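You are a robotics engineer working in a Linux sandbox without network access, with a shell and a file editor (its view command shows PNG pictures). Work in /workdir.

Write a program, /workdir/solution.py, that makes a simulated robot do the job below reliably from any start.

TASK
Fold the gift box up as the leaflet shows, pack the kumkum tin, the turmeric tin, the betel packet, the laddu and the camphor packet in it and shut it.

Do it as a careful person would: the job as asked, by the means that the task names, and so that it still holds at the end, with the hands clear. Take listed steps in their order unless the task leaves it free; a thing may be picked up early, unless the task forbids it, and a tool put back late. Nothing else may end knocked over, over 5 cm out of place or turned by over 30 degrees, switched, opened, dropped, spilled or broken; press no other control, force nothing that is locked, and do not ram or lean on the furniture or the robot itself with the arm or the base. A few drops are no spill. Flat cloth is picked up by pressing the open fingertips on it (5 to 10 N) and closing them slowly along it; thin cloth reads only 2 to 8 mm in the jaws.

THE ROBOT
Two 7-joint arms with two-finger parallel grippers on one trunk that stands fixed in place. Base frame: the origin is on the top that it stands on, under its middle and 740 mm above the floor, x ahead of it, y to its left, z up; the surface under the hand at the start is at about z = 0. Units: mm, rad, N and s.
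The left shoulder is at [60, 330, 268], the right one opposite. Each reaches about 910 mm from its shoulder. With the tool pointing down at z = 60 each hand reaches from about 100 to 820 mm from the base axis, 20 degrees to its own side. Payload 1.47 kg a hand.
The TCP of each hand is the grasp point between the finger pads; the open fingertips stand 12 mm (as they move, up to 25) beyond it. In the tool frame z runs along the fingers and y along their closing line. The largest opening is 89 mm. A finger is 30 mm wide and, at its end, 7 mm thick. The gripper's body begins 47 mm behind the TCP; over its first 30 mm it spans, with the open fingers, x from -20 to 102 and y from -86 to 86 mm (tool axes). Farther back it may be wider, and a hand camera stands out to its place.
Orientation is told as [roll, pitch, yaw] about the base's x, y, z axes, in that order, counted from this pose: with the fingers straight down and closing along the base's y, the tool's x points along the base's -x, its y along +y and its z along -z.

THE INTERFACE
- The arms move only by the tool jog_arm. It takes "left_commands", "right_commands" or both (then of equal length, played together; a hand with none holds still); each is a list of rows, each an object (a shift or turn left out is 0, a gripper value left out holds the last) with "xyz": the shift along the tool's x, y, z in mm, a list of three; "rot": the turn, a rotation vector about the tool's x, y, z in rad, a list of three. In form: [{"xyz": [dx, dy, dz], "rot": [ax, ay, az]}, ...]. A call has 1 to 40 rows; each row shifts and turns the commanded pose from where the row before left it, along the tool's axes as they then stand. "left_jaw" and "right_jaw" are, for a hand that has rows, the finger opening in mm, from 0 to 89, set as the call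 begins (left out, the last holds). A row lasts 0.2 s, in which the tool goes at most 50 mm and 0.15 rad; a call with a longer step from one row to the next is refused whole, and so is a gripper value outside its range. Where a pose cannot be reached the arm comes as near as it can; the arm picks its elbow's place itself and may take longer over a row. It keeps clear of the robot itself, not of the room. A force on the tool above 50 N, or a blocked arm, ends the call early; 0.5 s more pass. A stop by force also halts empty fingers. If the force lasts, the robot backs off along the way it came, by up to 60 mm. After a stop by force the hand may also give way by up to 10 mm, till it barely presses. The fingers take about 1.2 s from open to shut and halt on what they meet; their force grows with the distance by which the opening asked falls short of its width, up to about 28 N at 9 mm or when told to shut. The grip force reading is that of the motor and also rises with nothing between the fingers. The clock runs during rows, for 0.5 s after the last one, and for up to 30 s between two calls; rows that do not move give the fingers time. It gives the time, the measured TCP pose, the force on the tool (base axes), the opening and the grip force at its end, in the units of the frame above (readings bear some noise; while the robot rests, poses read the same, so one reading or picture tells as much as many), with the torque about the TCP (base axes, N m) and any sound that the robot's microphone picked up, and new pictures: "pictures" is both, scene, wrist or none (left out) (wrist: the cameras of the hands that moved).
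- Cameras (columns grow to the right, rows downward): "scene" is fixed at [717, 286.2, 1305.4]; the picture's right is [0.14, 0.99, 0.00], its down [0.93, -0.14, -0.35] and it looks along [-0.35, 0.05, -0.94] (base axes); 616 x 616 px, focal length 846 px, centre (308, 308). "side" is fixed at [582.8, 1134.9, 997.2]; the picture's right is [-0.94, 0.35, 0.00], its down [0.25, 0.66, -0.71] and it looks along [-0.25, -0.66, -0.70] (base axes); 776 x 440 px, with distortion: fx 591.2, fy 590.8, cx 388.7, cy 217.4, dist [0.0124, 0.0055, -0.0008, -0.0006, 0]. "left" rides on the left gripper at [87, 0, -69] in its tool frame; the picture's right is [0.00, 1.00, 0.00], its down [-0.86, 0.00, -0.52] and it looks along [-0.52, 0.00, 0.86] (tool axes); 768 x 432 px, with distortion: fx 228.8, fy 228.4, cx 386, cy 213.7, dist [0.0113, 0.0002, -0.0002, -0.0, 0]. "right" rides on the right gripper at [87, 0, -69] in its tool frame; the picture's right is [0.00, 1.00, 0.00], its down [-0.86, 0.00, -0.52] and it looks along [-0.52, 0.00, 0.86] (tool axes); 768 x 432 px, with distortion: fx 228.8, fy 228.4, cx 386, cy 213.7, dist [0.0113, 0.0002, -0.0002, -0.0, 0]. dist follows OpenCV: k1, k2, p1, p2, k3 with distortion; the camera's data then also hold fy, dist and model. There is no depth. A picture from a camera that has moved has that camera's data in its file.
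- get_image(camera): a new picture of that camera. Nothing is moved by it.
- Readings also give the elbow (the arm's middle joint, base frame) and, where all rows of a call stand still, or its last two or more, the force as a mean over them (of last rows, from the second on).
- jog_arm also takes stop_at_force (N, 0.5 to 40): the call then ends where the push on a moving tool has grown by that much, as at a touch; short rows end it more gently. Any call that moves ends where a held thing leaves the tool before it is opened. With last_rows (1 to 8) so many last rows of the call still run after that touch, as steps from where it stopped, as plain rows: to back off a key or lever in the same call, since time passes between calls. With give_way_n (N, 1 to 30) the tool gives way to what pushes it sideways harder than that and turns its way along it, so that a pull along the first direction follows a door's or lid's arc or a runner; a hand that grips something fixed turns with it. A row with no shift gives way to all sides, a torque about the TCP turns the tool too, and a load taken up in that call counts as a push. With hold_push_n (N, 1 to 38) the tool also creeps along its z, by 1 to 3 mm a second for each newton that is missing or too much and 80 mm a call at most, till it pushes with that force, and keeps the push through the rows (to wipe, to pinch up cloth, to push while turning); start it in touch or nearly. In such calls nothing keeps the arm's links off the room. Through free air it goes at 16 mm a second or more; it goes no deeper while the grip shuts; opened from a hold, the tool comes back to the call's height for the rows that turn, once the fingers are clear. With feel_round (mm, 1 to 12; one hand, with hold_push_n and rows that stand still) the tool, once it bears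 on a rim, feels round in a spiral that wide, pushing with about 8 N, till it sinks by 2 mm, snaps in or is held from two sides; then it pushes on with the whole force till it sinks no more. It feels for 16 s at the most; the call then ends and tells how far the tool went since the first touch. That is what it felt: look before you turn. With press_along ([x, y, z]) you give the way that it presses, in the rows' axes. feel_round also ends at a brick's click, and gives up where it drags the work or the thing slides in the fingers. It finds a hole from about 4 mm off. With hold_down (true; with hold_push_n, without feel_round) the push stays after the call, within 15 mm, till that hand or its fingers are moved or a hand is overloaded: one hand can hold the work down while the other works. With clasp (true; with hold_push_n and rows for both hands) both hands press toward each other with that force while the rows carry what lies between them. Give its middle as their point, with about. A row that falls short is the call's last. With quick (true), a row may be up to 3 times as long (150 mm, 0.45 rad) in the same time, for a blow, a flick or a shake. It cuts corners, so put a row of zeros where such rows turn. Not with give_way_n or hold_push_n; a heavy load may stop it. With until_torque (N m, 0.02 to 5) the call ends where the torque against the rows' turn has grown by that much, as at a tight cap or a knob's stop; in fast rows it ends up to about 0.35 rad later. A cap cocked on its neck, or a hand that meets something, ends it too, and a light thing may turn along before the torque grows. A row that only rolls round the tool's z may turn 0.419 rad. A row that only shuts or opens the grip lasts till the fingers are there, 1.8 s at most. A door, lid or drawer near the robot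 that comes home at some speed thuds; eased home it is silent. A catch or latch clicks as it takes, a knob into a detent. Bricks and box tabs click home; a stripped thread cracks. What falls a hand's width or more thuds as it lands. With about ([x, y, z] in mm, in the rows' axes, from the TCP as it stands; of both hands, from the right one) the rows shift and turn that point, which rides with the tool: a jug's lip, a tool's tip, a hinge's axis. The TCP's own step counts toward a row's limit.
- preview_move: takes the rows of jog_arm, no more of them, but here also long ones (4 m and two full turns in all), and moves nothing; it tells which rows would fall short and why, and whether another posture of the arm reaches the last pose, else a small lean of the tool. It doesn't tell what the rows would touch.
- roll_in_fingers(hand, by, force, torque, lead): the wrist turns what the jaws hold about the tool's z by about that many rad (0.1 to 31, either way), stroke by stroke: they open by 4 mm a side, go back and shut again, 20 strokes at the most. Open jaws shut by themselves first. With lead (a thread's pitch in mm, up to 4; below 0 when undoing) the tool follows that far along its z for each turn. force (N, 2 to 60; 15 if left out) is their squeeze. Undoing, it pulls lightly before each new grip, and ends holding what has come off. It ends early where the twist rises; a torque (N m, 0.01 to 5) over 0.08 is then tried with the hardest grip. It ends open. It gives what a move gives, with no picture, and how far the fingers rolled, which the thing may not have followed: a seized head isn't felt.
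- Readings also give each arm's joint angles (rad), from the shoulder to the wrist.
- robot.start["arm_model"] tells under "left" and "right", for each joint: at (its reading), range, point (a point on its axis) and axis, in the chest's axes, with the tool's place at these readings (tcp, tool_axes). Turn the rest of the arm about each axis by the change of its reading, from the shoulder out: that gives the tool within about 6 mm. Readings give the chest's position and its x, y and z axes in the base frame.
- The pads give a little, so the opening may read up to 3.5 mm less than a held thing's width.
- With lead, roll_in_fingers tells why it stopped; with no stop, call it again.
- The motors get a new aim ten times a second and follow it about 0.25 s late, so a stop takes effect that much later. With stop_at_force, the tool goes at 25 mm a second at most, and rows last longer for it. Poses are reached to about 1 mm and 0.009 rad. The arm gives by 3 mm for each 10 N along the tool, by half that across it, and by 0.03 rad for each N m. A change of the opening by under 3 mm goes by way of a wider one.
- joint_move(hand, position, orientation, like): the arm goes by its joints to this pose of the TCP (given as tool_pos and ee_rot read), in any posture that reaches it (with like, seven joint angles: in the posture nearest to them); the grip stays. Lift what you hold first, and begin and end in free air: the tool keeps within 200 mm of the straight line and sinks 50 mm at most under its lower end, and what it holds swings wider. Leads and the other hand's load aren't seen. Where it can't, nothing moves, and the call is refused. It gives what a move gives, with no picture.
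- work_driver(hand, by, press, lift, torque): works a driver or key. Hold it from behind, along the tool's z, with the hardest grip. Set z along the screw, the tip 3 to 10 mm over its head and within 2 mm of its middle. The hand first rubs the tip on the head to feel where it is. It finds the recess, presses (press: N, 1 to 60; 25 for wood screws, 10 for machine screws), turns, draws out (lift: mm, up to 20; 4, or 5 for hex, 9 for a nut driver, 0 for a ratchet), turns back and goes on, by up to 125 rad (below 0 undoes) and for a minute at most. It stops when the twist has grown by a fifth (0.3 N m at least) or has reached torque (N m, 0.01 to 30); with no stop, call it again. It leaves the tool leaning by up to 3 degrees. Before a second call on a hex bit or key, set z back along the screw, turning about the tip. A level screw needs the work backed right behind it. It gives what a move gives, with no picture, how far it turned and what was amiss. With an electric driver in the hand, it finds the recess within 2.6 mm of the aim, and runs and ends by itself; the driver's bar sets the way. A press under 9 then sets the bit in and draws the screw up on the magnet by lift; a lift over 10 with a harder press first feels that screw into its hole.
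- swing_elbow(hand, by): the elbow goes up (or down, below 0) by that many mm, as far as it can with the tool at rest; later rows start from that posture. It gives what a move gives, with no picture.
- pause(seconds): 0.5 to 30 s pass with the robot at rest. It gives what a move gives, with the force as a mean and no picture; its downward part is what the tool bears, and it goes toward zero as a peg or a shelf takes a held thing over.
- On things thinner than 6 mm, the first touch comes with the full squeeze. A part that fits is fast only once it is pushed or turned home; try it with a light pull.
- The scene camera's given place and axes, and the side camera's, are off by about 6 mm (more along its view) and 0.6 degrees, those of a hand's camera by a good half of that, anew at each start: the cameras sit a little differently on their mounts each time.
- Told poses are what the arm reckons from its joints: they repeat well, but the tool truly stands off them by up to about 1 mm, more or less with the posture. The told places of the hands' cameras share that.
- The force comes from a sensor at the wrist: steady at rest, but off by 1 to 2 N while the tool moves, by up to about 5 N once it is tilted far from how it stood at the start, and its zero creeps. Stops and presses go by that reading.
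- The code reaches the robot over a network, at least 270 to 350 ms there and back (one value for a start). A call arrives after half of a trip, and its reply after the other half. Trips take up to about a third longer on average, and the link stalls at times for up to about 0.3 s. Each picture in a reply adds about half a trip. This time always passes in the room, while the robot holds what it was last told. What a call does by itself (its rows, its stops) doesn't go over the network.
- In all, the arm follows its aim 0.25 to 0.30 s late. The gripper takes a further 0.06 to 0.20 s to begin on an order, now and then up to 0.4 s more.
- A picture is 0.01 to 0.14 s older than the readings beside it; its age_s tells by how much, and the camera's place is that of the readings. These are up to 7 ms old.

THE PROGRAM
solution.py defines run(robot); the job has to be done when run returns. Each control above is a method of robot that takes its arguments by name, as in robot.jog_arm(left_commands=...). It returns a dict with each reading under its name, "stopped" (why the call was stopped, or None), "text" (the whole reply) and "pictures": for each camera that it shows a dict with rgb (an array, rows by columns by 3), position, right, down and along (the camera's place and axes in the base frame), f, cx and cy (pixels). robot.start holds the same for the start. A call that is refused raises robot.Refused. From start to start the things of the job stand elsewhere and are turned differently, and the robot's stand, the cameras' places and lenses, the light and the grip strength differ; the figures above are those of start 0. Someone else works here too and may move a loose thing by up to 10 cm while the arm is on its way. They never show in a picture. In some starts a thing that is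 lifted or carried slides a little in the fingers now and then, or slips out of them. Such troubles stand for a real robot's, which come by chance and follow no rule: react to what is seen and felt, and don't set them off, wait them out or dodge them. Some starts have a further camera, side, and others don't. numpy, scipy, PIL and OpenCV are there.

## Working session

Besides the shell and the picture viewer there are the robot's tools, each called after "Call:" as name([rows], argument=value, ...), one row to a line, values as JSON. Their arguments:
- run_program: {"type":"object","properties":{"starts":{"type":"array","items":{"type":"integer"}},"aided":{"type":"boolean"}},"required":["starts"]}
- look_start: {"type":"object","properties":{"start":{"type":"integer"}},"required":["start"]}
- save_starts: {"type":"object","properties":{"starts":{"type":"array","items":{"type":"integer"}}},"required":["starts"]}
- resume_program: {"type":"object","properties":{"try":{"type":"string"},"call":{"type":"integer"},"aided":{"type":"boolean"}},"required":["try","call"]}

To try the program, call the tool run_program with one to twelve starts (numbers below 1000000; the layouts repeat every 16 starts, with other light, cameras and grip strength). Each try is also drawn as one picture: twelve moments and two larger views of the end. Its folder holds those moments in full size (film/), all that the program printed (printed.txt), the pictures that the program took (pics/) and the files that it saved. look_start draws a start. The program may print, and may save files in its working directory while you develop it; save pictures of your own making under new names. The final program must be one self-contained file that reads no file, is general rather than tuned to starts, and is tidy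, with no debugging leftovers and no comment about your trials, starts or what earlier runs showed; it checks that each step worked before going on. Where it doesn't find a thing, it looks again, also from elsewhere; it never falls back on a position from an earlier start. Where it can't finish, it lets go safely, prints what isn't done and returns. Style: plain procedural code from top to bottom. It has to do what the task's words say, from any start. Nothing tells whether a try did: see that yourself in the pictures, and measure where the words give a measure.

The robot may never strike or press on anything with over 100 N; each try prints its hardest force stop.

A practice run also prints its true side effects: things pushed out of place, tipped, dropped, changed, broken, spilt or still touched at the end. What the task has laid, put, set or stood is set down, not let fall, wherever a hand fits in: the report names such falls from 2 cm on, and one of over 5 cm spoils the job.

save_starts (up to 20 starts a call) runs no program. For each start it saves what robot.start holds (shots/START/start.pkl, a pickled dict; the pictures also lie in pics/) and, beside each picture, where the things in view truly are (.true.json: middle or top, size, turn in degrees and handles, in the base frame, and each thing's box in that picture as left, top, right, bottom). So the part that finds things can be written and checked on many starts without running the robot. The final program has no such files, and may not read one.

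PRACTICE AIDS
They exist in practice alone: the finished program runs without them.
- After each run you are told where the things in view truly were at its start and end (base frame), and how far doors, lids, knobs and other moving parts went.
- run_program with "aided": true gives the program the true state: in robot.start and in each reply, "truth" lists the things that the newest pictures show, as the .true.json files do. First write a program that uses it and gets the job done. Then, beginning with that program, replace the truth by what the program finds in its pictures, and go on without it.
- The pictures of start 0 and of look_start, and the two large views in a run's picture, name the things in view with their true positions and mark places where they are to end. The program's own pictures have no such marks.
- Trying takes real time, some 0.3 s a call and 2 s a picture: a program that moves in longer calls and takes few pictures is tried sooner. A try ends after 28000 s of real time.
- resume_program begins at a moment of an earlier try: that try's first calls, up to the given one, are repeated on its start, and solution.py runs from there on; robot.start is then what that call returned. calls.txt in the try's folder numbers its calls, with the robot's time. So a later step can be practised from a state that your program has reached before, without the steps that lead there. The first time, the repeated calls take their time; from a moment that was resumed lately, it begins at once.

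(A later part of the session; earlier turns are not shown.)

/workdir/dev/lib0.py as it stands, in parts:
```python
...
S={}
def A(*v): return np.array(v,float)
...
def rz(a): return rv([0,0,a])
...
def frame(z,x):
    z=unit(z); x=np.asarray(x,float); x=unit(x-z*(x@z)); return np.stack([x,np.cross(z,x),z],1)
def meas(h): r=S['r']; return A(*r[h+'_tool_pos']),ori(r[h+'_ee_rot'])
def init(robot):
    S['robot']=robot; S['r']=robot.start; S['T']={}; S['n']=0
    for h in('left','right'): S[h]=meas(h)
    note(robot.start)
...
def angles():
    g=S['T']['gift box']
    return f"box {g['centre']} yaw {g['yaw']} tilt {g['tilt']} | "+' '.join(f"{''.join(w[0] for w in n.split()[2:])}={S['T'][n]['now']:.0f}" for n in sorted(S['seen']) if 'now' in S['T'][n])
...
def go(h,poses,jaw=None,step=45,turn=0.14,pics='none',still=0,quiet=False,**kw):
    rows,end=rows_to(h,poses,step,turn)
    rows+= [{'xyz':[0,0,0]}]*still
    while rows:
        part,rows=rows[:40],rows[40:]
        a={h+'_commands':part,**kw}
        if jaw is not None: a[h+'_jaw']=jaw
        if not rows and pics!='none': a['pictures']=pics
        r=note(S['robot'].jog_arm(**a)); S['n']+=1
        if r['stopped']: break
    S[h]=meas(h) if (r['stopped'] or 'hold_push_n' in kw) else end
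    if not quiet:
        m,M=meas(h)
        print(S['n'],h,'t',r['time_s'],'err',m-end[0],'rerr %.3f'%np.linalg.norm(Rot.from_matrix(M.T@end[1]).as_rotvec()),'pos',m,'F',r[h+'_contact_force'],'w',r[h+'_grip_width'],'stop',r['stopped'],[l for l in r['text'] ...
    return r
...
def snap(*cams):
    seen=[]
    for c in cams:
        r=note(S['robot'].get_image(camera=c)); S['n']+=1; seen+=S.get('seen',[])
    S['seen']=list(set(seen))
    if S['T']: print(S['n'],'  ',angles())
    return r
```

Call:
run_program(starts=[9], aided=true)

```text
start 9: the program ran to its end; ended at 22 s after 10 calls; force stops 0; side effects: gift box is still touched; picture: runs/002_start9/film.png
truly, at the start (base frame, mm): gift box middle [259.0, -12.0, 2.0], turned 70.0 degrees; kumkum tin middle [186.0, -224.0, 19.0], turned -106.0 degrees; gift box inside top [257.0, -11.0, 3.0], turned 70.0 degrees; turmeric tin middle [186.0, -307.0, 19.0], turned -102.0 degrees; betel packet middle [342.0, -236.0, 19.0], turned -94.0 degrees; laddu middle [262.0, -272.0, 24.0], turned -98.0 degrees; camphor packet middle [337.0, -323.0, 19.0], turned -90.0 degrees; gift box inner wall middle [397.0, -62.0, 2.0], turned to -0.0 degrees (shut 90.0, open 0.0); gift box wall top middle [370.0, -52.0, 2.0], turned to -0.0 degrees (shut 90.0, open 0.0); gift box front wall middle [343.0, -43.0, 2.0], turned to -0.0 degrees (shut 90.0, open 0.0); gift box right front ear middle [387.0, 77.0, 2.0], turned to -0.0 degrees (shut 90.0, open 0.0); gift box left front ear middle [300.0, -162.0, 2.0], turned to -0.0 degrees (shut 90.0, open 0.0); gift box right side middle [302.0, 108.0, 2.0], turned to 0.0 degrees (shut 90.0, open 0.0); gift box left side middle [215.0, -131.0, 2.0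], turned to 0.0 degrees (shut 90.0, open 0.0); purple felt board middle [262.0, -272.0, 5.0], turned -96.0 degrees; gift box back wall middle [174.0, 19.0, 2.0], turned to -0.0 degrees (shut 90.0, open 0.0)
truly, at the end (base frame, mm): gift box middle [259.0, -12.0, 2.0], turned 70.0 degrees; kumkum tin middle [186.0, -224.0, 19.0], turned -106.0 degrees; gift box inside top [257.0, -11.0, 3.0], turned 70.0 degrees; turmeric tin middle [186.0, -307.0, 19.0], turned -102.0 degrees; betel packet middle [342.0, -236.0, 19.0], turned -94.0 degrees; laddu middle [262.0, -272.0, 24.0], turned -98.0 degrees; camphor packet middle [337.0, -323.0, 19.0], turned -90.0 degrees; gift box right side middle [302.0, 108.0, 2.0], turned to 0.0 degrees (shut 90.0, open 0.0); gift box front wall middle [343.0, -43.0, 2.0], turned to -0.0 degrees (shut 90.0, open 0.0); gift box back wall middle [174.0, 19.0, 2.0], turned to 0.0 degrees (shut 90.0, open 0.0); gift box right back ear middle [218.0, 138.0, 2.0], turned to 0.0 degrees (shut 90.0, open 0.0); gift box right front ear middle [387.0, 77.0, 2.0], turned to -0.0 degrees (shut 90.0, open 0.0); gift box left side middle [216.0, -131.0, 2.0], turned to 0.0 degrees (shut 90.0, open 0.0); gift box wall top middle [370.0, -52.0, 2.0], turned to -0.0 degrees (shut 90.0, open 0.0); gift box left front ear middle [300.0, -162.0, 2.0], turned to -0.0 degrees (shut 90.0, open 0.0); gift box left back ear middle [132.0, -101.0, 2.0], turned to 0.0 degrees (shut 90.0, open 0.0)
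truly, parts that move: gift box inner wall turns from 90 (shut) to 0 (open) degrees: -0 at the start, -0 to -0 on the way, -0 at the end; gift box wall top turns from 90 (shut) to 0 (open) degrees: -0 at the start, -0 to -0 on the way, -0 at the end; gift box front wall turns from 90 (shut) to 0 (open) degrees: -0 at the start, -0 to -0 on the way, -0 at the end; gift box right front ear turns from 90 (shut) to 0 (open) degrees: -0 at the start, -0 to -0 on the way, -0 at the end; gift box left front ear turns from 90 (shut) to 0 (open) degrees: -0 at the start, -0 to -0 on the way, -0 at the end; gift box right side turns from 90 (shut) to 0 (open) degrees: 0 at the start, 0 to 0 on the way, 0 at the end; gift box left side turns from 90 (shut) to 0 (open) degrees: 0 at the start, 0 to 0 on the way, 0 at the end; gift box back wall turns from 90 (shut) to 0 (open) degrees: -0 at the start, -0 to -0 on the way, 0 at the end
ose now lies on the row's line, as far along as the tool got []
time_s: 14.8
left_tool_pos: [321.7, 161.8, 24.4]
left_ee_rot: [0.0, -0.002, -1.92]
left_contact_force: [0.5, -0.4, 0.6]
left_moment: [0.02, 0.06, 0.02]
left_grip_width: 0.0
left_gripper_force: 22.8
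left_joint angles: [-0.852, -0.524, 1.602, 2.738, 0.995, 0.637, 1.086]
left_elbow: [2.0, 183.9, 521.0]
right_tool_pos: [251.6, -30.8, 50.3]
right_ee_rot: [0.003, -0.288, 1.22]
right_contact_force: [0.1, 0.1, -0.4]
right_moment: [0.02, 0.0, 0.0]
right_grip_width: 0.0
right_gripper_force: 20.5
right_joint angles: [-0.356, -0.721, 1.527, 2.742, 1.504, 0.707, 1.845]
right_elbow: [-101.0, -213.9, 490.0]
left joints allow a turn about the tool's z of: [4.712, -2.094]
chest position: [-0.1, 0.1, 267.9]
chest axes: [[1.0, 0.0, 0.0], [0.0, 1.0, 0.0], [0.0, 0.0, 1.0]]
stopped in row 11 (left hand): the force on the tool changed by as much as was asked; the commanded pose now lies on the row's line, as far along as the tool got
6 left t 16.4 err [-0.1  0.1  0. ] rerr 0.002 pos [321.6 161.9  24.4] F [0.5, -0.2, 0.7] w 0.0 stop None []
7 left t 18.0 err [ 0.3 -0.2  0. ] rerr 0.003 pos [322.  161.6  29.4] F [0.2, 0.1, 0.0] w 0.0 stop None []
8 right t 20.7 err [-0.1 -0.5 20.5] rerr 0.005 pos [252.1 -31.3  30.5] F [-0.2, -0.1, 0.1] w 0.0 stop stopped in row 9 (right hand): the force on the tool changed by as much as was asked; the commanded pose now lies on the row's line, as far along as the tool got []
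time_s: 20.7
left_tool_pos: [321.9, 161.6, 29.4]
left_ee_rot: [0.002, -0.002, -1.92]
left_contact_force: [0.2, -0.2, 0.0]
left_moment: [0.03, 0.04, 0.0]
left_grip_width: 0.0
left_gripper_force: 22.5
left_joint angles: [-0.815, -0.532, 1.56, 2.742, 0.983, 0.658, 1.094]
left_elbow: [-3.0, 185.9, 521.2]
right_tool_pos: [252.1, -31.3, 30.5]
right_ee_rot: [0.003, -0.288, 1.22]
right_contact_force: [-0.2, -0.1, 0.1]
right_moment: [0.05, -0.02, 0.0]
right_grip_width: 0.0
right_gripper_force: 21.7
right_joint angles: [-0.452, -0.71, 1.648, 2.726, 1.599, 0.675, 1.773]
right_elbow: [-92.1, -197.9, 488.0]
right joints allow a turn about the tool's z of: [1.222, -4.712]
chest position: [-0.1, 0.1, 267.9]
chest axes: [[1.0, 0.0, 0.0], [0.0, 1.0, 0.0], [0.0, 0.0, 1.0]]
stopped in row 9 (right hand): the force on the tool changed by as much as was asked; the commanded pose now lies on the row's line, as far along as the tool got
10    box [259.0, -12.0, 2.0] yaw 70.0 tilt 0 | bw=0 fw=-0 lbe=0 lfe=-0 ls=0 rbe=0 rfe=-0 rs=0 wt=-0
```

```bash
cd /workdir; ls -R runs/002_start9; cat runs/002_start9/calls.txt; head -c 3500 runs/002_start9/printed.txt | tail -c 1500; grep -n "jm\|err" runs/002_start9/printed.txt | cut -c1-250; cat > dev/mont.py <<'E'
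import sys,cv2,numpy as np
# usage: mont.py out cols height files...
out,cols,H=sys.argv[1],int(sys.argv[2]),int(sys.argv[3])
ims=[]
for f in sys.argv[4:]:
    im=cv2.imread(f); im=cv2.resize(im,(int(im.shape[1]*H/im.shape[0]),H),interpolation=cv2.INTER_CUBIC if H>im.shape[0] else cv2.INTER_AREA)
    cv2.putText(im,f.split('/')[-1][:-4],(4,18),0,0.6,(0,0,255),2); ims.append(im)
rows=[np.hstack(ims[i:i+cols]) for i in range(0,len(ims),cols)]
W=max(r.shape[1] for r in rows)
cv2.imwrite(out,np.vstack([np.pad(r,((0,0),(0,W-r.shape[1]),(0,0))) for r in rows]))
E
python3 dev/mont.py /tmp/a.png 2 432 $(ls runs/002_start9/pics/*.png | tail -6)
```

```text
runs/002_start9:
calls.txt
film
film.png
pics
printed.txt
solution.py

runs/002_start9/film:
00_0s.png
01_7s.png
02_7s.png
03_9s.png
04_9s.png
05_11s.png
06_11s.png
07_16s.png
08_16s.png
09_21s.png
10_21s.png
11_22s.png

runs/002_start9/pics:
000_left.json
000_left.png
000_right.json
000_right.png
000_scene.json
000_scene.png
000_side.json
000_side.png
004_right.json
004_right.png
004_scene.json
004_scene.png
005_left.json
005_left.png
005_scene.json
005_scene.png
010_right.json
010_right.png
010_scene.json
010_scene.png
011_side.json
011_side.png
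012_left.json
012_left.png
1 5.0 s joint_move
2 7.2 s joint_move
3 8.9 s jog_arm
4 11.3 s jog_arm
5 14.8 s jog_arm
6 16.4 s jog_arm
7 18.0 s jog_arm
8 20.7 s jog_arm
9 21.5 s get_image
10 22.1 s get_image
rns', 'axis': [0.94, -0.34, 0.0], 'pivot': [293.0, 83.0, 2.0], 'now': 0.0, 'shut_open': [90.0, 0.0]}, {'name': 'gift box left side', 'centre': [215.0, -131.0, 2.0], 'moves': 'turns', 'axis': [-0.94, 0.34, 0.0], 'pivot': [224.0, -107.0, 2.0], 'now': 0.0, 'shut_open': [90.0, 0.0]}, {'name': 'purple felt board', 'centre': [262.0, -272.0, 5.0], 'size': [160.0, 240.0, 9.0], 'yaw': -96.0, 'tilt': 0, 'foot_top_z': [0.0, 9.0]}, {'name': 'gift box back wall', 'centre': [174.0, 19.0, 2.0], 'moves': 'turns', 'axis': [0.34, 0.94, 0.0], 'pivot': [199.0, 10.0, 2.0], 'now': -0.0, 'shut_open': [90.0, 0.0]}]
[ 0.  -0.3  1.2] [ 0.   0.  -1.9]
1 jm left 5.0 [ 0.2  0.5 -0.4] [-0.483, -0.829, 1.037, 2.635, 0.766, 1.15, 1.215] None
2 jm right 7.2 [-0.6 -0.   0.1] [-0.12, -0.923, 1.073, 2.719, 1.147, 1.011, 2.07] None
3 right t 8.9 err [-0.9 -0.2 -0.1] rerr 0.007 pos [251.3 -31.   49.9] F [0.2, 0.2, -0.3] w 9.7 stop None []
time_s: 8.9
left_tool_pos: [317.4, 148.0, 149.8]
left_ee_rot: [0.0, 0.002, -1.922]
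left_contact_force: [0.0, 0.0, -0.3]
left_moment: [0.0, 0.0, 0.01]
left_grip_width: 88.7
left_gripper_force: 0.0
left_joint angles: [-0.482, -0.829, 1.035, 2.635, 0.766, 1.148, 1.213]
left_elbow: [-94.1, 198.0, 485.9]
right_tool_pos: [251.3, -31.0, 49.9]
right_ee_rot: [0.004, -0.286, 1.221]
right_contact_force: [0.2, 0.2, -0.3]
right_moment: [-0.02, 0.02, -0.01]
right_grip_width: 9.7
right_gripper_force: 1.1
right_joint angles: [-0.356, -0.721, 1.529, 2.742, 1.504, 0.707, 1.845]
right_elbow: [-1013:1 jm left 5.0 [ 0.2  0.5 -0.4] [-0.483, -0.829, 1.037, 2.635, 0.766, 1.15, 1.215] None
4:2 jm right 7.2 [-0.6 -0.   0.1] [-0.12, -0.923, 1.073, 2.719, 1.147, 1.011, 2.07] None
5:3 right t 8.9 err [-0.9 -0.2 -0.1] rerr 0.007 pos [251.3 -31.   49.9] F [0.2, 0.2, -0.3] w 9.7 stop None []
26:4 left t 11.3 err [ 0.2 -0.3  0.1] rerr 0.003 pos [322.5 161.5  50.1] F [0.0, 0.8, 0.2] w 0.0 stop None []
27:5 left t 14.8 err [-0.6 -0.  14.4] rerr 0.002 pos [321.7 161.8  24.4] F [0.5, -0.4, 0.6] w 0.0 stop stopped in row 11 (left hand): the force on the tool changed by as much as was asked; the commanded pose now lies on the row's line, as far along a
49:6 left t 16.4 err [-0.1  0.1  0. ] rerr 0.002 pos [321.6 161.9  24.4] F [0.5, -0.2, 0.7] w 0.0 stop None []
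50:7 left t 18.0 err [ 0.3 -0.2  0. ] rerr 0.003 pos [322.  161.6  29.4] F [0.2, 0.1, 0.0] w 0.0 stop None []
51:8 right t 20.7 err [-0.1 -0.5 20.5] rerr 0.005 pos [252.1 -31.3  30.5] F [-0.2, -0.1, 0.1] w 0.0 stop stopped in row 9 (right hand): the force on the tool changed by as much as was asked; the commanded pose now lies on the row's line, as far along
```

View /tmp/a.png

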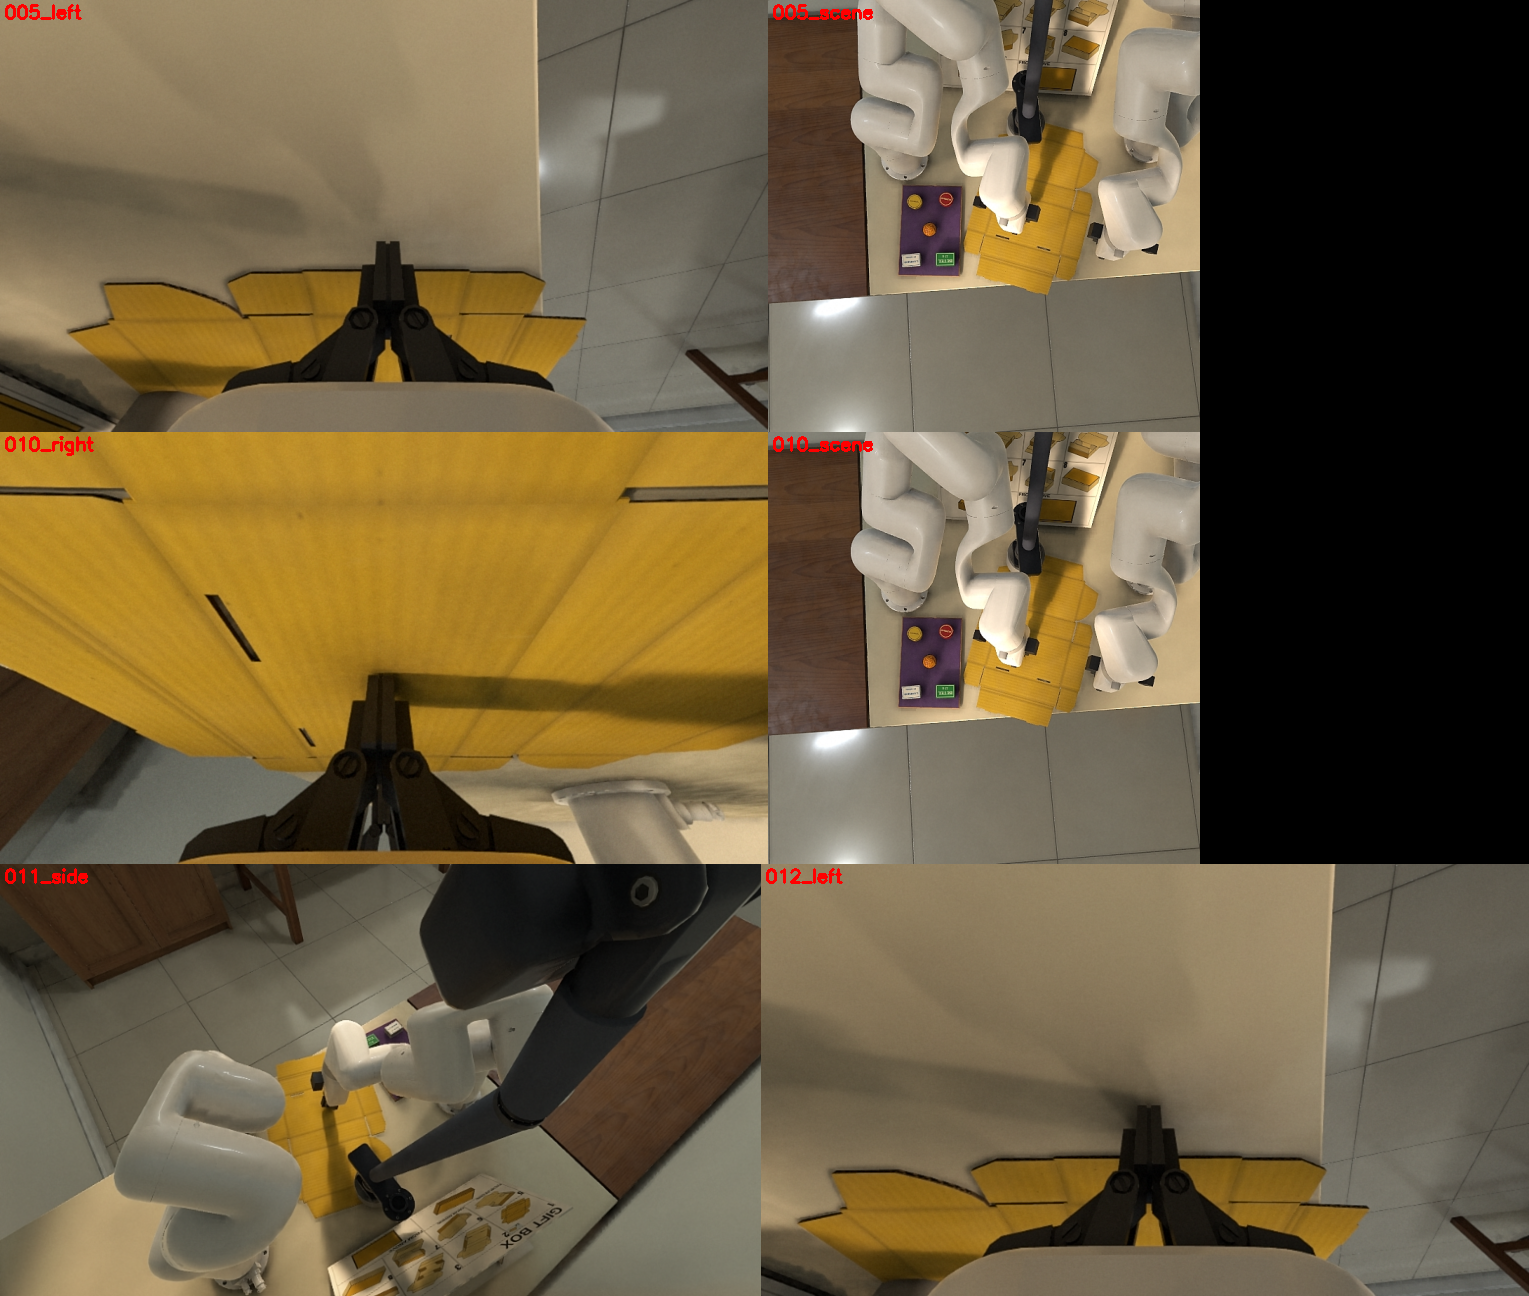

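View /workdir/runs/002_start9/film.png

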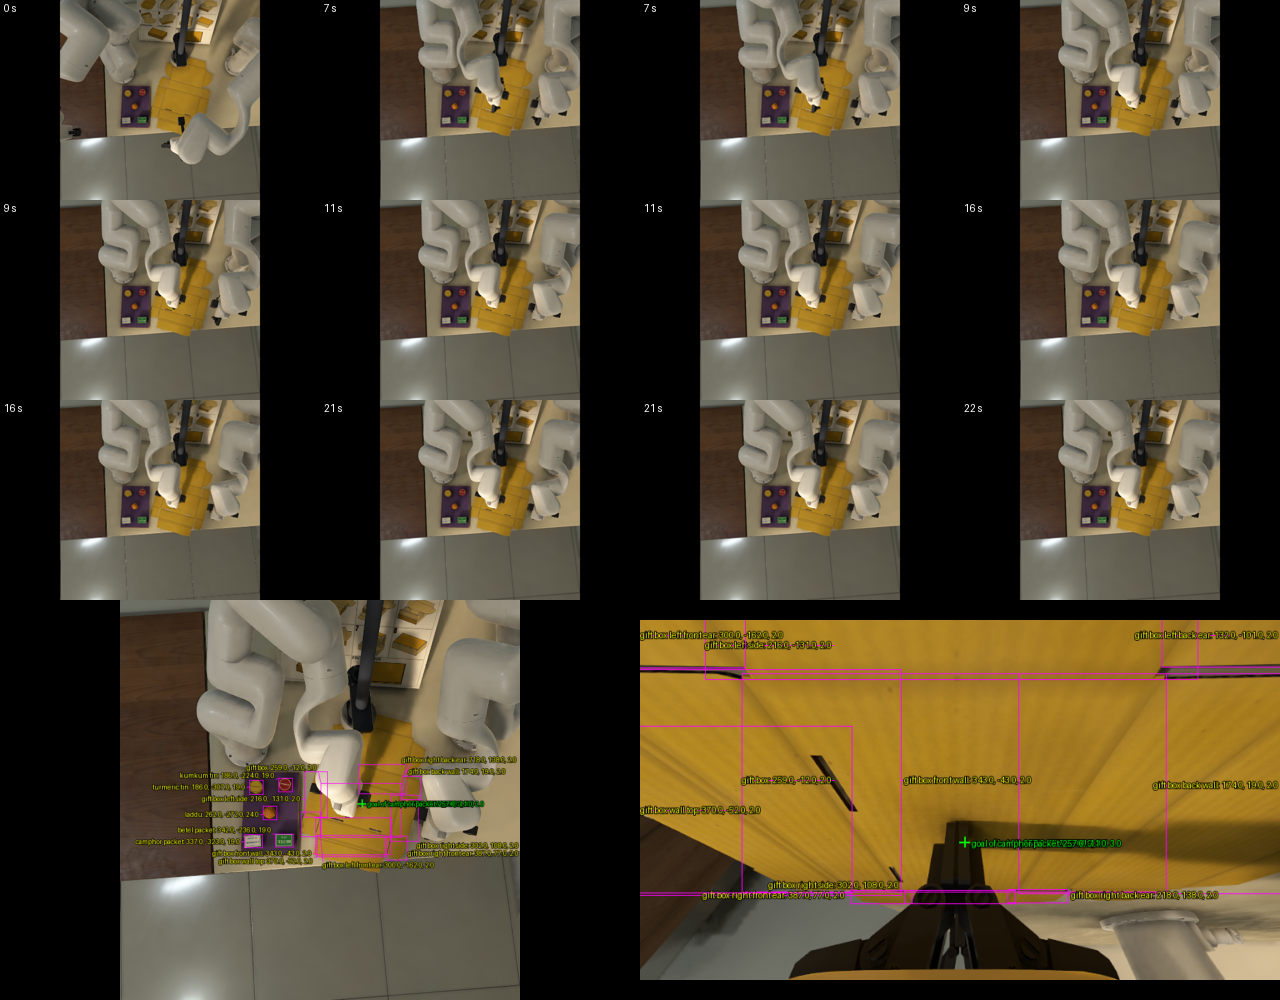

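```bash
cd /workdir; sed -i "s/'stop',r\['stopped'\],/'stop',(r['stopped'] or '')[:50],/" dev/lib0.py; cat > dev/e2.py <<'E'
def run(robot):
    init(robot)
    c,B=A(259,-12,0),rz(np.radians(70))
    W=lambda *v:c+B@A(*v)
    D=lambda *v:B@A(*v)
    Rr=frame(D(0.5,0,-1),D(-1,0,0))
    Rl=frame(D(0,0,-1),D(1,0,0))
    go('right',[(W(-60,0,45),Rr)])
    r=go('right',[S['right']],still=10,hold_push_n=10,hold_down=True)
    print(r['text'][-400:])
    # left: leading face at x-15
    go('left',[(W(175,0,25.2),Rl)])
    go('left',[(W(160,0,25.2),Rl)],step=1,stop_at_force=2)
    x=(B.T@(S['left'][0]-c))[0]; print('contact',x)
    L=x-15-101.6
    def P(a,extra=0): return W(101.6+15+(L-extra)*np.cos(a),0,25.2+(L)*np.sin(a))
    for a in (0.1,0.2,0.4,0.7):
        go('left',[(P(a,0.5+a*8),Rl)],step=2,still=3,pics='wrist'); print(angles())
    go('left',[(W(130,0,50),Rl)],step=4,still=3,pics='wrist'); print(angles())
    go('left',[(W(150,0,50),Rl)],step=10,still=3,pics='wrist'); print(angles())
    go('left',[(W(118,0,50),Rl)],step=4,still=3,pics='wrist'); print(angles())
    go('left',[(W(150,0,50),Rl)],step=10,still=3,pics='wrist'); print(angles())
    go('left',[(W(118,0,60),Rl),(W(100,0,60),Rl)],step=4,still=3,pics='wrist'); print(angles())
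    go('left',[(W(150,0,60),Rl)],step=10,still=3,pics='wrist'); print(angles())
    robot.pause(seconds=10)
    snap('left','scene')
E
cat dev/lib0.py dev/e2.py > solution.py
```

```text
(no output)
```

Call:
resume_program(try="002_start9", call=7, aided=true)

```text
start 9: the program ran to its end; ended at 69 s after 17 calls; force stops 1, the hardest at 50 N; side effects: none; picture: runs/003_start9/film.png
truly, at the start (base frame, mm): gift box middle [259.0, -12.0, 2.0], turned 70.0 degrees; kumkum tin middle [186.0, -224.0, 19.0], turned -106.0 degrees; gift box inside top [257.0, -11.0, 3.0], turned 70.0 degrees; turmeric tin middle [186.0, -307.0, 19.0], turned -102.0 degrees; betel packet middle [342.0, -236.0, 19.0], turned -94.0 degrees; laddu middle [262.0, -272.0, 24.0], turned -98.0 degrees; camphor packet middle [337.0, -323.0, 19.0], turned -90.0 degrees; gift box inner wall middle [397.0, -62.0, 2.0], turned to -0.0 degrees (shut 90.0, open 0.0); gift box wall top middle [370.0, -52.0, 2.0], turned to -0.0 degrees (shut 90.0, open 0.0); gift box front wall middle [343.0, -43.0, 2.0], turned to -0.0 degrees (shut 90.0, open 0.0); gift box right front ear middle [387.0, 77.0, 2.0], turned to -0.0 degrees (shut 90.0, open 0.0); gift box left front ear middle [300.0, -162.0, 2.0], turned to -0.0 degrees (shut 90.0, open 0.0); gift box right side middle [302.0, 108.0, 2.0], turned to 0.0 degrees (shut 90.0, open 0.0); gift box left side middle [215.0, -131.0, 2.0], turned to 0.0 degrees (shut 90.0, open 0.0); purple felt board middle [262.0, -272.0, 5.0], turned -96.0 degrees; gift box back wall middle [174.0, 19.0, 2.0], turned to -0.0 degrees (shut 90.0, open 0.0)
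truly, at the end (base frame, mm): gift box middle [255.0, -22.0, 2.0], turned 70.0 degrees; kumkum tin middle [186.0, -227.0, 19.0], turned -106.0 degrees; gift box inside top [253.0, -22.0, 3.0], turned 70.0 degrees; turmeric tin middle [185.0, -309.0, 19.0], turned -102.0 degrees; betel packet middle [341.0, -240.0, 19.0], turned -94.0 degrees; laddu middle [261.0, -275.0, 24.0], turned -98.0 degrees; camphor packet middle [336.0, -327.0, 19.0], turned -90.0 degrees; gift box right side middle [299.0, 97.0, 2.0], turned to 0.7 degrees (shut 90.0, open 0.0); gift box left side middle [211.0, -142.0, 2.0], turned to 1.2 degrees (shut 90.0, open 0.0); gift box front wall middle [339.0, -53.0, 2.0], turned to -0.1 degrees (shut 90.0, open 0.0); gift box back wall middle [170.0, 9.0, 2.0], turned to 0.0 degrees (shut 90.0, open 0.0); gift box right front ear middle [383.0, 66.0, 2.0], turned to -0.0 degrees (shut 90.0, open 0.0); gift box right back ear middle [215.0, 128.0, 2.0], turned to 0.0 degrees (shut 90.0, open 0.0); gift box left front ear middle [295.0, -173.0, 2.0], turned to 0.1 degrees (shut 90.0, open 0.0); gift box wall top middle [366.0, -63.0, 2.0], turned to -0.0 degrees (shut 90.0, open 0.0); gift box left back ear middle [127.0, -111.0, 2.0], turned to 0.1 degrees (shut 90.0, open 0.0)
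truly, parts that move: gift box inner wall turns from 90 (shut) to 0 (open) degrees: -0 at the start, -0 to -0 on the way, -0 at the end; gift box wall top turns from 90 (shut) to 0 (open) degrees: -0 at the start, -0 to -0 on the way, -0 at the end; gift box front wall turns from 90 (shut) to 0 (open) degrees: -0 at the start, -0.1 to -0 on the way, -0.1 at the end; gift box right front ear turns from 90 (shut) to 0 (open) degrees: -0 at the start, -0 to -0 on the way, -0 at the end; gift box left front ear turns from 90 (shut) to 0 (open) degrees: -0 at the start, -0 to 0.1 on the way, 0.1 at the end; gift box right side turns from 90 (shut) to 0 (open) degrees: 0 at the start, 0 to 0.8 on the way, 0.7 at the end; gift box left side turns from 90 (shut) to 0 (open) degrees: 0 at the start, 0 to 1.2 on the way, 1.2 at the end; gift box back wall turns from 90 (shut) to 0 (open) degrees: -0 at the start, -0.1 to -0 on the way, 0 at the end
and): the force on the tool passed its limit at 50 N (the readings are from after the stop); the commanded pose is now the measured one
3 left t 24.2 err [-0.4  0.2  0. ] rerr 0.002 pos [318.5 152.6  25.2] F [-0.3, 0.1, 0.3] w 0.0 stop  []
4 left t 28.4 err [ 0.4  0.6 -0.5] rerr 0.003 pos [314.1 139.   24.7] F [-0.4, 0.7, -0.3] w 0.0 stop stopped in row 15 (left hand): the force on the to []
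contact 160.73889563591652
5 left t 30.5 err [0.2 0.6 0.6] rerr 0.002 pos [313.7 138.2  30.2] F [0.4, 2.5, 0.2] w 0.0 stop  []
box [255.0, -19.0, 3.0] yaw 69.0 tilt 1 | bw=-0 fw=0 lbe=0 lfe=0 ls=0 rbe=0 rfe=0 rs=0 wt=-0
6 left t 32.9 err [0.2 0.4 0.6] rerr 0.002 pos [313.2 136.7  34.6] F [-0.1, 2.4, -0.2] w 0.0 stop  []
box [255.0, -21.0, 5.0] yaw 70.0 tilt 1 | bw=-0 fw=0 lbe=0 lfe=0 ls=0 rbe=0 rfe=0 rs=1 wt=-0
7 left t 35.6 err [ 0.5 -0.2  0.2] rerr 0.000 pos [312.1 132.4  42.6] F [-0.1, 0.0, 0.3] w 0.0 stop  []
box [255.0, -22.0, 2.0] yaw 70.0 tilt 0 | bw=0 fw=-0 lbe=0 lfe=0 ls=1 rbe=0 rfe=-0 rs=1 wt=-0
8 left t 38.7 err [ 0.4 -0.4  0.3] rerr 0.000 pos [309.2 124.5  53.9] F [0.0, -0.1, -0.2] w 0.0 stop  []
box [255.0, -22.0, 2.0] yaw 70.0 tilt 0 | bw=0 fw=-0 lbe=0 lfe=0 ls=1 rbe=0 rfe=-0 rs=1 wt=-0
9 left t 41.4 err [ 0.1 -0.7  0.6] rerr 0.000 pos [303.6 109.5  50.6] F [-0.4, 0.7, 0.1] w 0.0 stop  []
box [255.0, -22.0, 2.0] yaw 70.0 tilt 0 | bw=0 fw=-0 lbe=0 lfe=0 ls=1 rbe=0 rfe=-0 rs=1 wt=-0
10 left t 43.7 err [0.1 0.  0.6] rerr 0.000 pos [310.4 129.   50.6] F [-0.4, 0.5, 0.2] w 0.0 stop  []
box [255.0, -22.0, 2.0] yaw 70.0 tilt 0 | bw=0 fw=-0 lbe=0 lfe=0 ls=1 rbe=0 rfe=-0 rs=1 wt=-0
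11 left t 47.0 err [-0.1  0.3  0.6] rerr 0.000 pos [299.3  99.2  50.6] F [0.0, -0.2, -0.3] w 0.0 stop  []
box [255.0, -22.0, 2.0] yaw 70.0 tilt 0 | bw=0 fw=-0 lbe=0 lfe=0 ls=1 rbe=0 rfe=-0 rs=1 wt=-0
12 left t 49.5 err [-0.  -0.2  0.9] rerr 0.000 pos [310.3 128.8  50.9] F [-0.1, -0.1, 0.1] w 0.0 stop  []
box [255.0, -22.0, 2.0] yaw 70.0 tilt 0 | bw=0 fw=-0 lbe=0 lfe=0 ls=1 rbe=0 rfe=-0 rs=1 wt=-0
13 left t 54.0 err [ 0.1 -0.3  0.7] rerr 0.000 pos [293.3  81.7  60.7] F [-0.1, 0.1, -0.2] w 0.0 stop  []
box [255.0, -22.0, 2.0] yaw 70.0 tilt 0 | bw=0 fw=-0 lbe=0 lfe=0 ls=1 rbe=0 rfe=-0 rs=1 wt=-0
14 left t 56.7 err [-0.1 -0.4  0.8] rerr 0.000 pos [310.2 128.6  60.8] F [0.1, 0.1, -0.2] w 0.0 stop  []
box [255.0, -22.0, 2.0] yaw 70.0 tilt 0 | bw=0 fw=-0 lbe=0 lfe=0 ls=1 rbe=0 rfe=-0 rs=1 wt=-0
16    box [255.0, -22.0, 2.0] yaw 70.0 tilt 0 | bw=0 fw=-0 lbe=0 lfe=0 ls=1 rbe=0 rfe=-0 rs=1 wt=-0
```

```bash
cd /workdir; head -12 runs/003_start9/printed.txt | cut -c1-600
```

```text
1 right t 20.2 err [-0.4 -0.8 -0.2] rerr 0.007 pos [238.1 -69.2  44.8] F [0.3, 0.0, -0.6] w 0.0 stop  []
2 right t 23.0 err [  3.5   9.4 -13.6] rerr 0.005 pos [242.  -59.   31.4] F [1.4, 0.4, 0.4] w 0.0 stop stopped in row 8 (right hand): the force on the to []
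w: [83.9, -283.1, 561.0]
right joints allow a turn about the tool's z of: [2.269, -0.698]
chest position: [-0.1, 0.1, 267.9]
chest axes: [[1.0, -0.0001, -0.0001], [0.0001, 1.0, 0.0], [0.0001, 0.0, 1.0]]
stops so far: 1, the hardest at 50 N
stopped in row 8 (right hand): the force on the tool passed its limit at 50 N (the readings are from after the stop); the commanded pose is now the measured one
3 left t 24.2 err [-0.4  0.2  0. ] rerr 0.002 pos [318.5 152.6  25.2] F [-0.3, 0.1, 0.3] w 0.0 stop  []
4 left t 28.4 err [ 0.4  0.6 -0.5] rerr 0.003 pos [314.1 139.   24.7] F [-0.4, 0.7, -0.3] w 0.0 stop stopped in row 15 (left hand): the force on the to []
contact 160.73889563591652
5 left t 30.5 err [0.2 0.6 0.6] rerr 0.002 pos [313.7 138.2  30.2] F [0.4, 2.5, 0.2] w 0.0 stop  []
```

```bash
cd /workdir; cat > dev/e2.py <<'E'
def run(robot):
    init(robot)
    c,B=A(259,-12,0),rz(np.radians(70))
    W=lambda *v:c+B@A(*v)
    D=lambda *v:B@A(*v)
    Rr=frame(D(0.5,0,-1),D(-1,0,0))
    Rl=frame(D(0,0,-1),D(1,0,0))
    go('right',[(W(-60,0,36),Rr)])
    go('right',[(W(-60,0,20),Rr)],step=1,stop_at_force=4)
    for k in range(3):
        go('right',[(S['right'][0]-A(0,0,1),Rr)],step=0.3,still=4)
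    # left: leading face at x-15
    go('left',[(W(175,0,25.2),Rl)])
    go('left',[(W(160,0,25.2),Rl)],step=1,stop_at_force=2)
    x=(B.T@(S['left'][0]-c))[0]; print('contact',x)
    L=x-15-101.6
    def P(a,extra=0): return W(101.6+15+(L-extra)*np.cos(a),0,25.2+(L)*np.sin(a))
    for a in (0.1,0.2,0.4,0.7):
        go('left',[(P(a,0.5+a*8),Rl)],step=2,still=3,pics='wrist'); print(angles())
    go('left',[(W(130,0,50),Rl)],step=4,still=3,pics='wrist'); print(angles())
    go('left',[(W(150,0,50),Rl)],step=10,still=3,pics='wrist'); print(angles())
    go('left',[(W(118,0,50),Rl)],step=4,still=3,pics='wrist'); print(angles())
    go('left',[(W(150,0,50),Rl)],step=10,still=3,pics='wrist'); print(angles())
    go('left',[(W(118,0,60),Rl),(W(100,0,60),Rl)],step=4,still=3,pics='wrist'); print(angles())
    go('left',[(W(150,0,60),Rl)],step=10,still=3,pics='wrist'); print(angles())
    robot.pause(seconds=10)
    snap('left','scene')
E
cat dev/lib0.py dev/e2.py > solution.py
```

```text
(no output)
```

Call:
resume_program(try="002_start9", call=7, aided=true)

```text
start 9: the program ran to its end; ended at 75 s after 20 calls; force stops 1, the hardest at 51 N; side effects: gift box is still touched; picture: runs/004_start9/film.png
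truly, at the start (base frame, mm): gift box middle [259.0, -12.0, 2.0], turned 70.0 degrees; kumkum tin middle [186.0, -224.0, 19.0], turned -106.0 degrees; gift box inside top [257.0, -11.0, 3.0], turned 70.0 degrees; turmeric tin middle [186.0, -307.0, 19.0], turned -102.0 degrees; betel packet middle [342.0, -236.0, 19.0], turned -94.0 degrees; laddu middle [262.0, -272.0, 24.0], turned -98.0 degrees; camphor packet middle [337.0, -323.0, 19.0], turned -90.0 degrees; gift box inner wall middle [397.0, -62.0, 2.0], turned to -0.0 degrees (shut 90.0, open 0.0); gift box wall top middle [370.0, -52.0, 2.0], turned to -0.0 degrees (shut 90.0, open 0.0); gift box front wall middle [343.0, -43.0, 2.0], turned to -0.0 degrees (shut 90.0, open 0.0); gift box right front ear middle [387.0, 77.0, 2.0], turned to -0.0 degrees (shut 90.0, open 0.0); gift box left front ear middle [300.0, -162.0, 2.0], turned to -0.0 degrees (shut 90.0, open 0.0); gift box right side middle [302.0, 108.0, 2.0], turned to 0.0 degrees (shut 90.0, open 0.0); gift box left side middle [215.0, -131.0, 2.0], turned to 0.0 degrees (shut 90.0, open 0.0); purple felt board middle [262.0, -272.0, 5.0], turned -96.0 degrees; gift box back wall middle [174.0, 19.0, 2.0], turned to -0.0 degrees (shut 90.0, open 0.0)
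truly, at the end (base frame, mm): gift box middle [259.0, -11.0, 2.0], turned 70.0 degrees; kumkum tin middle [186.0, -224.0, 19.0], turned -106.0 degrees; gift box inside top [258.0, -10.0, 3.0], turned 70.0 degrees; turmeric tin middle [186.0, -307.0, 19.0], turned -102.0 degrees; betel packet middle [342.0, -236.0, 19.0], turned -94.0 degrees; laddu middle [262.0, -272.0, 24.0], turned -98.0 degrees; camphor packet middle [337.0, -323.0, 19.0], turned -90.0 degrees; gift box right side middle [302.0, 109.0, 2.0], turned to 0.0 degrees (shut 90.0, open 0.0); gift box left side middle [216.0, -131.0, 2.0], turned to 0.1 degrees (shut 90.0, open 0.0); gift box right front ear middle [387.0, 78.0, 2.0], turned to -0.0 degrees (shut 90.0, open 0.0); gift box right back ear middle [218.0, 139.0, 2.0], turned to 0.1 degrees (shut 90.0, open 0.0); gift box front wall middle [344.0, -41.0, 2.0], turned to 0.0 degrees (shut 90.0, open 0.0); gift box back wall middle [175.0, 19.0, 2.0], turned to 0.0 degrees (shut 90.0, open 0.0); gift box left back ear middle [133.0, -100.0, 2.0], turned to 0.1 degrees (shut 90.0, open 0.0); gift box left front ear middle [301.0, -161.0, 2.0], turned to -0.0 degrees (shut 90.0, open 0.0); gift box wall top middle [371.0, -51.0, 2.0], turned to -0.0 degrees (shut 90.0, open 0.0)
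truly, parts that move: gift box inner wall turns from 90 (shut) to 0 (open) degrees: -0 at the start, -0 to -0 on the way, -0 at the end; gift box wall top turns from 90 (shut) to 0 (open) degrees: -0 at the start, -0 to -0 on the way, -0 at the end; gift box front wall turns from 90 (shut) to 0 (open) degrees: -0 at the start, -0 to -0 on the way, 0 at the end; gift box right front ear turns from 90 (shut) to 0 (open) degrees: -0 at the start, -0 to -0 on the way, -0 at the end; gift box left front ear turns from 90 (shut) to 0 (open) degrees: -0 at the start, -0 to -0 on the way, -0 at the end; gift box right side turns from 90 (shut) to 0 (open) degrees: 0 at the start, 0 to 8 on the way, 0 at the end; gift box left side turns from 90 (shut) to 0 (open) degrees: 0 at the start, 0 to 0.1 on the way, 0.1 at the end; gift box back wall turns from 90 (shut) to 0 (open) degrees: -0 at the start, -0 to 0.1 on the way, 0 at the end
 29.5 err [0.3 0.  2.4] rerr 0.019 pos [239.  -67.7  31.1] F [-1.6, -2.6, 10.0] w 0.0 stop stopped in row 5 (right hand): the force on the to []
6 left t 30.7 err [-0.3  0.5 -0.1] rerr 0.002 pos [318.6 152.9  25.1] F [0.0, -0.3, 0.0] w 0.0 stop  []
7 left t 33.5 err [3.3 8.1 0.1] rerr 0.003 pos [317.  146.5  25.3] F [-0.4, 0.4, -0.2] w 0.0 stop stopped in row 9 (left hand): the force on the too []
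contact 168.77844870745525
8 left t 35.6 err [-0.3  1.5 -0.3] rerr 0.003 pos [315.9 146.6  30.1] F [1.3, 2.0, -0.7] w 0.0 stop  []
box [259.0, -11.0, 2.0] yaw 70.0 tilt 0 | bw=0 fw=0 lbe=0 lfe=0 ls=0 rbe=0 rfe=0 rs=4 wt=-0
9 left t 38.0 err [-0.3  2.2 -0.8] rerr 0.007 pos [315.4 145.9  34.8] F [1.2, 3.4, -1.5] w 0.0 stop  []
box [259.0, -11.0, 2.0] yaw 70.0 tilt 0 | bw=0 fw=0 lbe=0 lfe=0 ls=0 rbe=0 rfe=0 rs=8 wt=-0
10 left t 40.9 err [-0.4  0.3 -0.3] rerr 0.002 pos [313.8 139.8  45.2] F [-0.3, 0.0, 0.1] w 0.0 stop  []
box [259.0, -11.0, 2.0] yaw 70.0 tilt 0 | bw=0 fw=0 lbe=0 lfe=0 ls=0 rbe=0 rfe=0 rs=-0 wt=-0
11 left t 44.5 err [-0.2  0.5  0.5] rerr 0.002 pos [310.7 131.2  59.3] F [-0.1, 0.5, 0.1] w 0.0 stop  []
box [259.0, -11.0, 2.0] yaw 70.0 tilt 0 | bw=0 fw=0 lbe=0 lfe=0 ls=0 rbe=0 rfe=0 rs=0 wt=-0
12 left t 47.4 err [0.2 0.8 0. ] rerr 0.002 pos [303.7 111.   50. ] F [0.1, -0.2, -0.1] w 0.0 stop  []
box [259.0, -11.0, 2.0] yaw 70.0 tilt 0 | bw=0 fw=0 lbe=0 lfe=0 ls=0 rbe=0 rfe=-0 rs=0 wt=-0
13 left t 49.5 err [-0.3  0.8  0.1] rerr 0.002 pos [310.  129.8  50.1] F [-0.2, -0.2, 0.0] w 0.0 stop  []
box [259.0, -11.0, 2.0] yaw 70.0 tilt 0 | bw=0 fw=0 lbe=0 lfe=0 ls=0 rbe=0 rfe=-0 rs=0 wt=-0
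14 left t 52.8 err [0.  1.4 0.1] rerr 0.002 pos [299.4 100.3  50.1] F [0.2, 0.7, -0.1] w 0.0 stop  []
box [259.0, -11.0, 2.0] yaw 70.0 tilt 0 | bw=0 fw=0 lbe=0 lfe=0 ls=0 rbe=0 rfe=-0 rs=0 wt=-0
15 left t 55.4 err [-0.   1.3  0.1] rerr 0.002 pos [310.3 130.3  50.1] F [-0.2, 0.3, 0.1] w 0.0 stop  []
box [259.0, -11.0, 2.0] yaw 70.0 tilt 0 | bw=0 fw=0 lbe=0 lfe=0 ls=0 rbe=0 rfe=-0 rs=0 wt=-0
16 left t 59.9 err [-0.4  0.3 -0.5] rerr 0.002 pos [292.8  82.3  59.5] F [0.0, -0.3, 0.0] w 0.0 stop  []
box [259.0, -11.0, 2.0] yaw 70.0 tilt 0 | bw=0 fw=0 lbe=0 lfe=0 ls=0 rbe=0 rfe=-0 rs=0 wt=-0
17 left t 62.6 err [-0.2  0.5 -0.5] rerr 0.002 pos [310.1 129.5  59.5] F [-0.1, 0.5, -0.1] w 0.0 stop  []
box [259.0, -11.0, 2.0] yaw 70.0 tilt 0 | bw=0 fw=0 lbe=0 lfe=0 ls=0 rbe=0 rfe=-0 rs=0 wt=-0
19    box [259.0, -11.0, 2.0] yaw 70.0 tilt 0 | bw=0 fw=0 lbe=0 lfe=-0 ls=0 rbe=0 rfe=-0 rs=0 wt=-0
```

```bash
cd /workdir; head -12 runs/004_start9/printed.txt | cut -c1-600
```

```text
1 right t 20.4 err [-0.4  0.1 -0.3] rerr 0.003 pos [238.1 -68.3  35.7] F [0.1, 0.2, -0.5] w 0.0 stop  []
2 right t 22.7 err [ 0.2  0.7 11.7] rerr 0.004 pos [238.7 -67.7  31.7] F [0.6, 0.6, 0.6] w 0.0 stop stopped in row 7 (right hand): the force on the to []
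3 right t 25.3 err [ 0.  -0.5  0.6] rerr 0.006 pos [238.7 -68.2  31.3] F [-2.3, -3.2, 11.3] w 0.0 stop  []
4 right t 27.8 err [ 0.2 -0.5  1.3] rerr 0.007 pos [238.9 -68.2  31. ] F [-5.0, -6.5, 21.5] w 0.0 stop  []
5 right t 29.5 err [0.3 0.  2.4] rerr 0.019 pos [239.  -67.7  31.1] F [-1.6, -2.6, 10.0] w 0.0 stop stopped in row 5 (right hand): the force on the to []
6 left t 30.7 err [-0.3  0.5 -0.1] rerr 0.002 pos [318.6 152.9  25.1] F [0.0, -0.3, 0.0] w 0.0 stop  []
7 left t 33.5 err [3.3 8.1 0.1] rerr 0.003 pos [317.  146.5  25.3] F [-0.4, 0.4, -0.2] w 0.0 stop stopped in row 9 (left hand): the force on the too []
contact 168.77844870745525
8 left t 35.6 err [-0.3  1.5 -0.3] rerr 0.003 pos [315.9 146.6  30.1] F [1.3, 2.0, -0.7] w 0.0 stop  []
box [259.0, -11.0, 2.0] yaw 70.0 tilt 0 | bw=0 fw=0 lbe=0 lfe=0 ls=0 rbe=0 rfe=0 rs=4 wt=-0
9 left t 38.0 err [-0.3  2.2 -0.8] rerr 0.007 pos [315.4 145.9  34.8] F [1.2, 3.4, -1.5] w 0.0 stop  []
box [259.0, -11.0, 2.0] yaw 70.0 tilt 0 | bw=0 fw=0 lbe=0 lfe=0 ls=0 rbe=0 rfe=0 rs=8 wt=-0
```

```bash
cd /workdir; cat >> dev/lib0.py <<'E'
def tip(w): return 12.1+np.sqrt(55**2-(w/2-8.9)**2)-41.9
E
cat > dev/e3.py <<'E'
def run(robot):
    init(robot)
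    c,B=A(259,-12,0),rz(np.radians(70))
    W=lambda *v:c+B@A(*v)
    D=lambda *v:B@A(*v)
    Rr=frame(D(0.5,0,-1),D(-1,0,0))
    go('right',[(W(-60,0,36),Rr)])
    go('right',[(W(-60,0,20),Rr)],step=1,stop_at_force=4)
    go('right',[S['right']],still=10,hold_push_n=15,hold_down=True)
    def Rl(a): return frame(D(-np.sin(a),0,-np.cos(a)),D(0,-1,0))
    sg=np.sign(Rl(0)[:,1]@D(1,0,0))
    off=A(0,sg*44.4,tip(88.8))
    def P(x,z,a): return (W(x,0,z)-Rl(a)@off,Rl(a))
    go('left',[(S['left'][0]+A(0,0,40),S['left'][1]),P(162,40,0.06)],jaw=89)
    go('left',[P(162,6,0.06)],step=10,pics='wrist')
    go('left',[P(162,-3,0.06)],step=1,stop_at_force=3)
    m,M=meas('left'); t=B.T@(m+M@off-c); print('tip',t); z0=t[2]+0.3
    go('left',[P(162,z0,0.06),P(145,z0,0.06)],step=1,stop_at_force=3)
    m,M=meas('left'); t=B.T@(m+M@off-c); print('tip',t)
    L=t[0]-101.6
    def Q(a,e): return P(101.6+(L-e)*np.cos(a),z0+(L-e)*np.sin(a),0.06+a)
    go('left',[Q(0,1.5)],step=0.5,still=3)
    for a in (0.1,0.2,0.3,0.4,0.55,0.7):
        go('left',[Q(a,1.5)],step=2,turn=0.04,still=3,pics='wrist'); print(angles())
    snap('right','scene')
E
cat dev/lib0.py dev/e3.py > solution.py
```

```text
(no output)
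```

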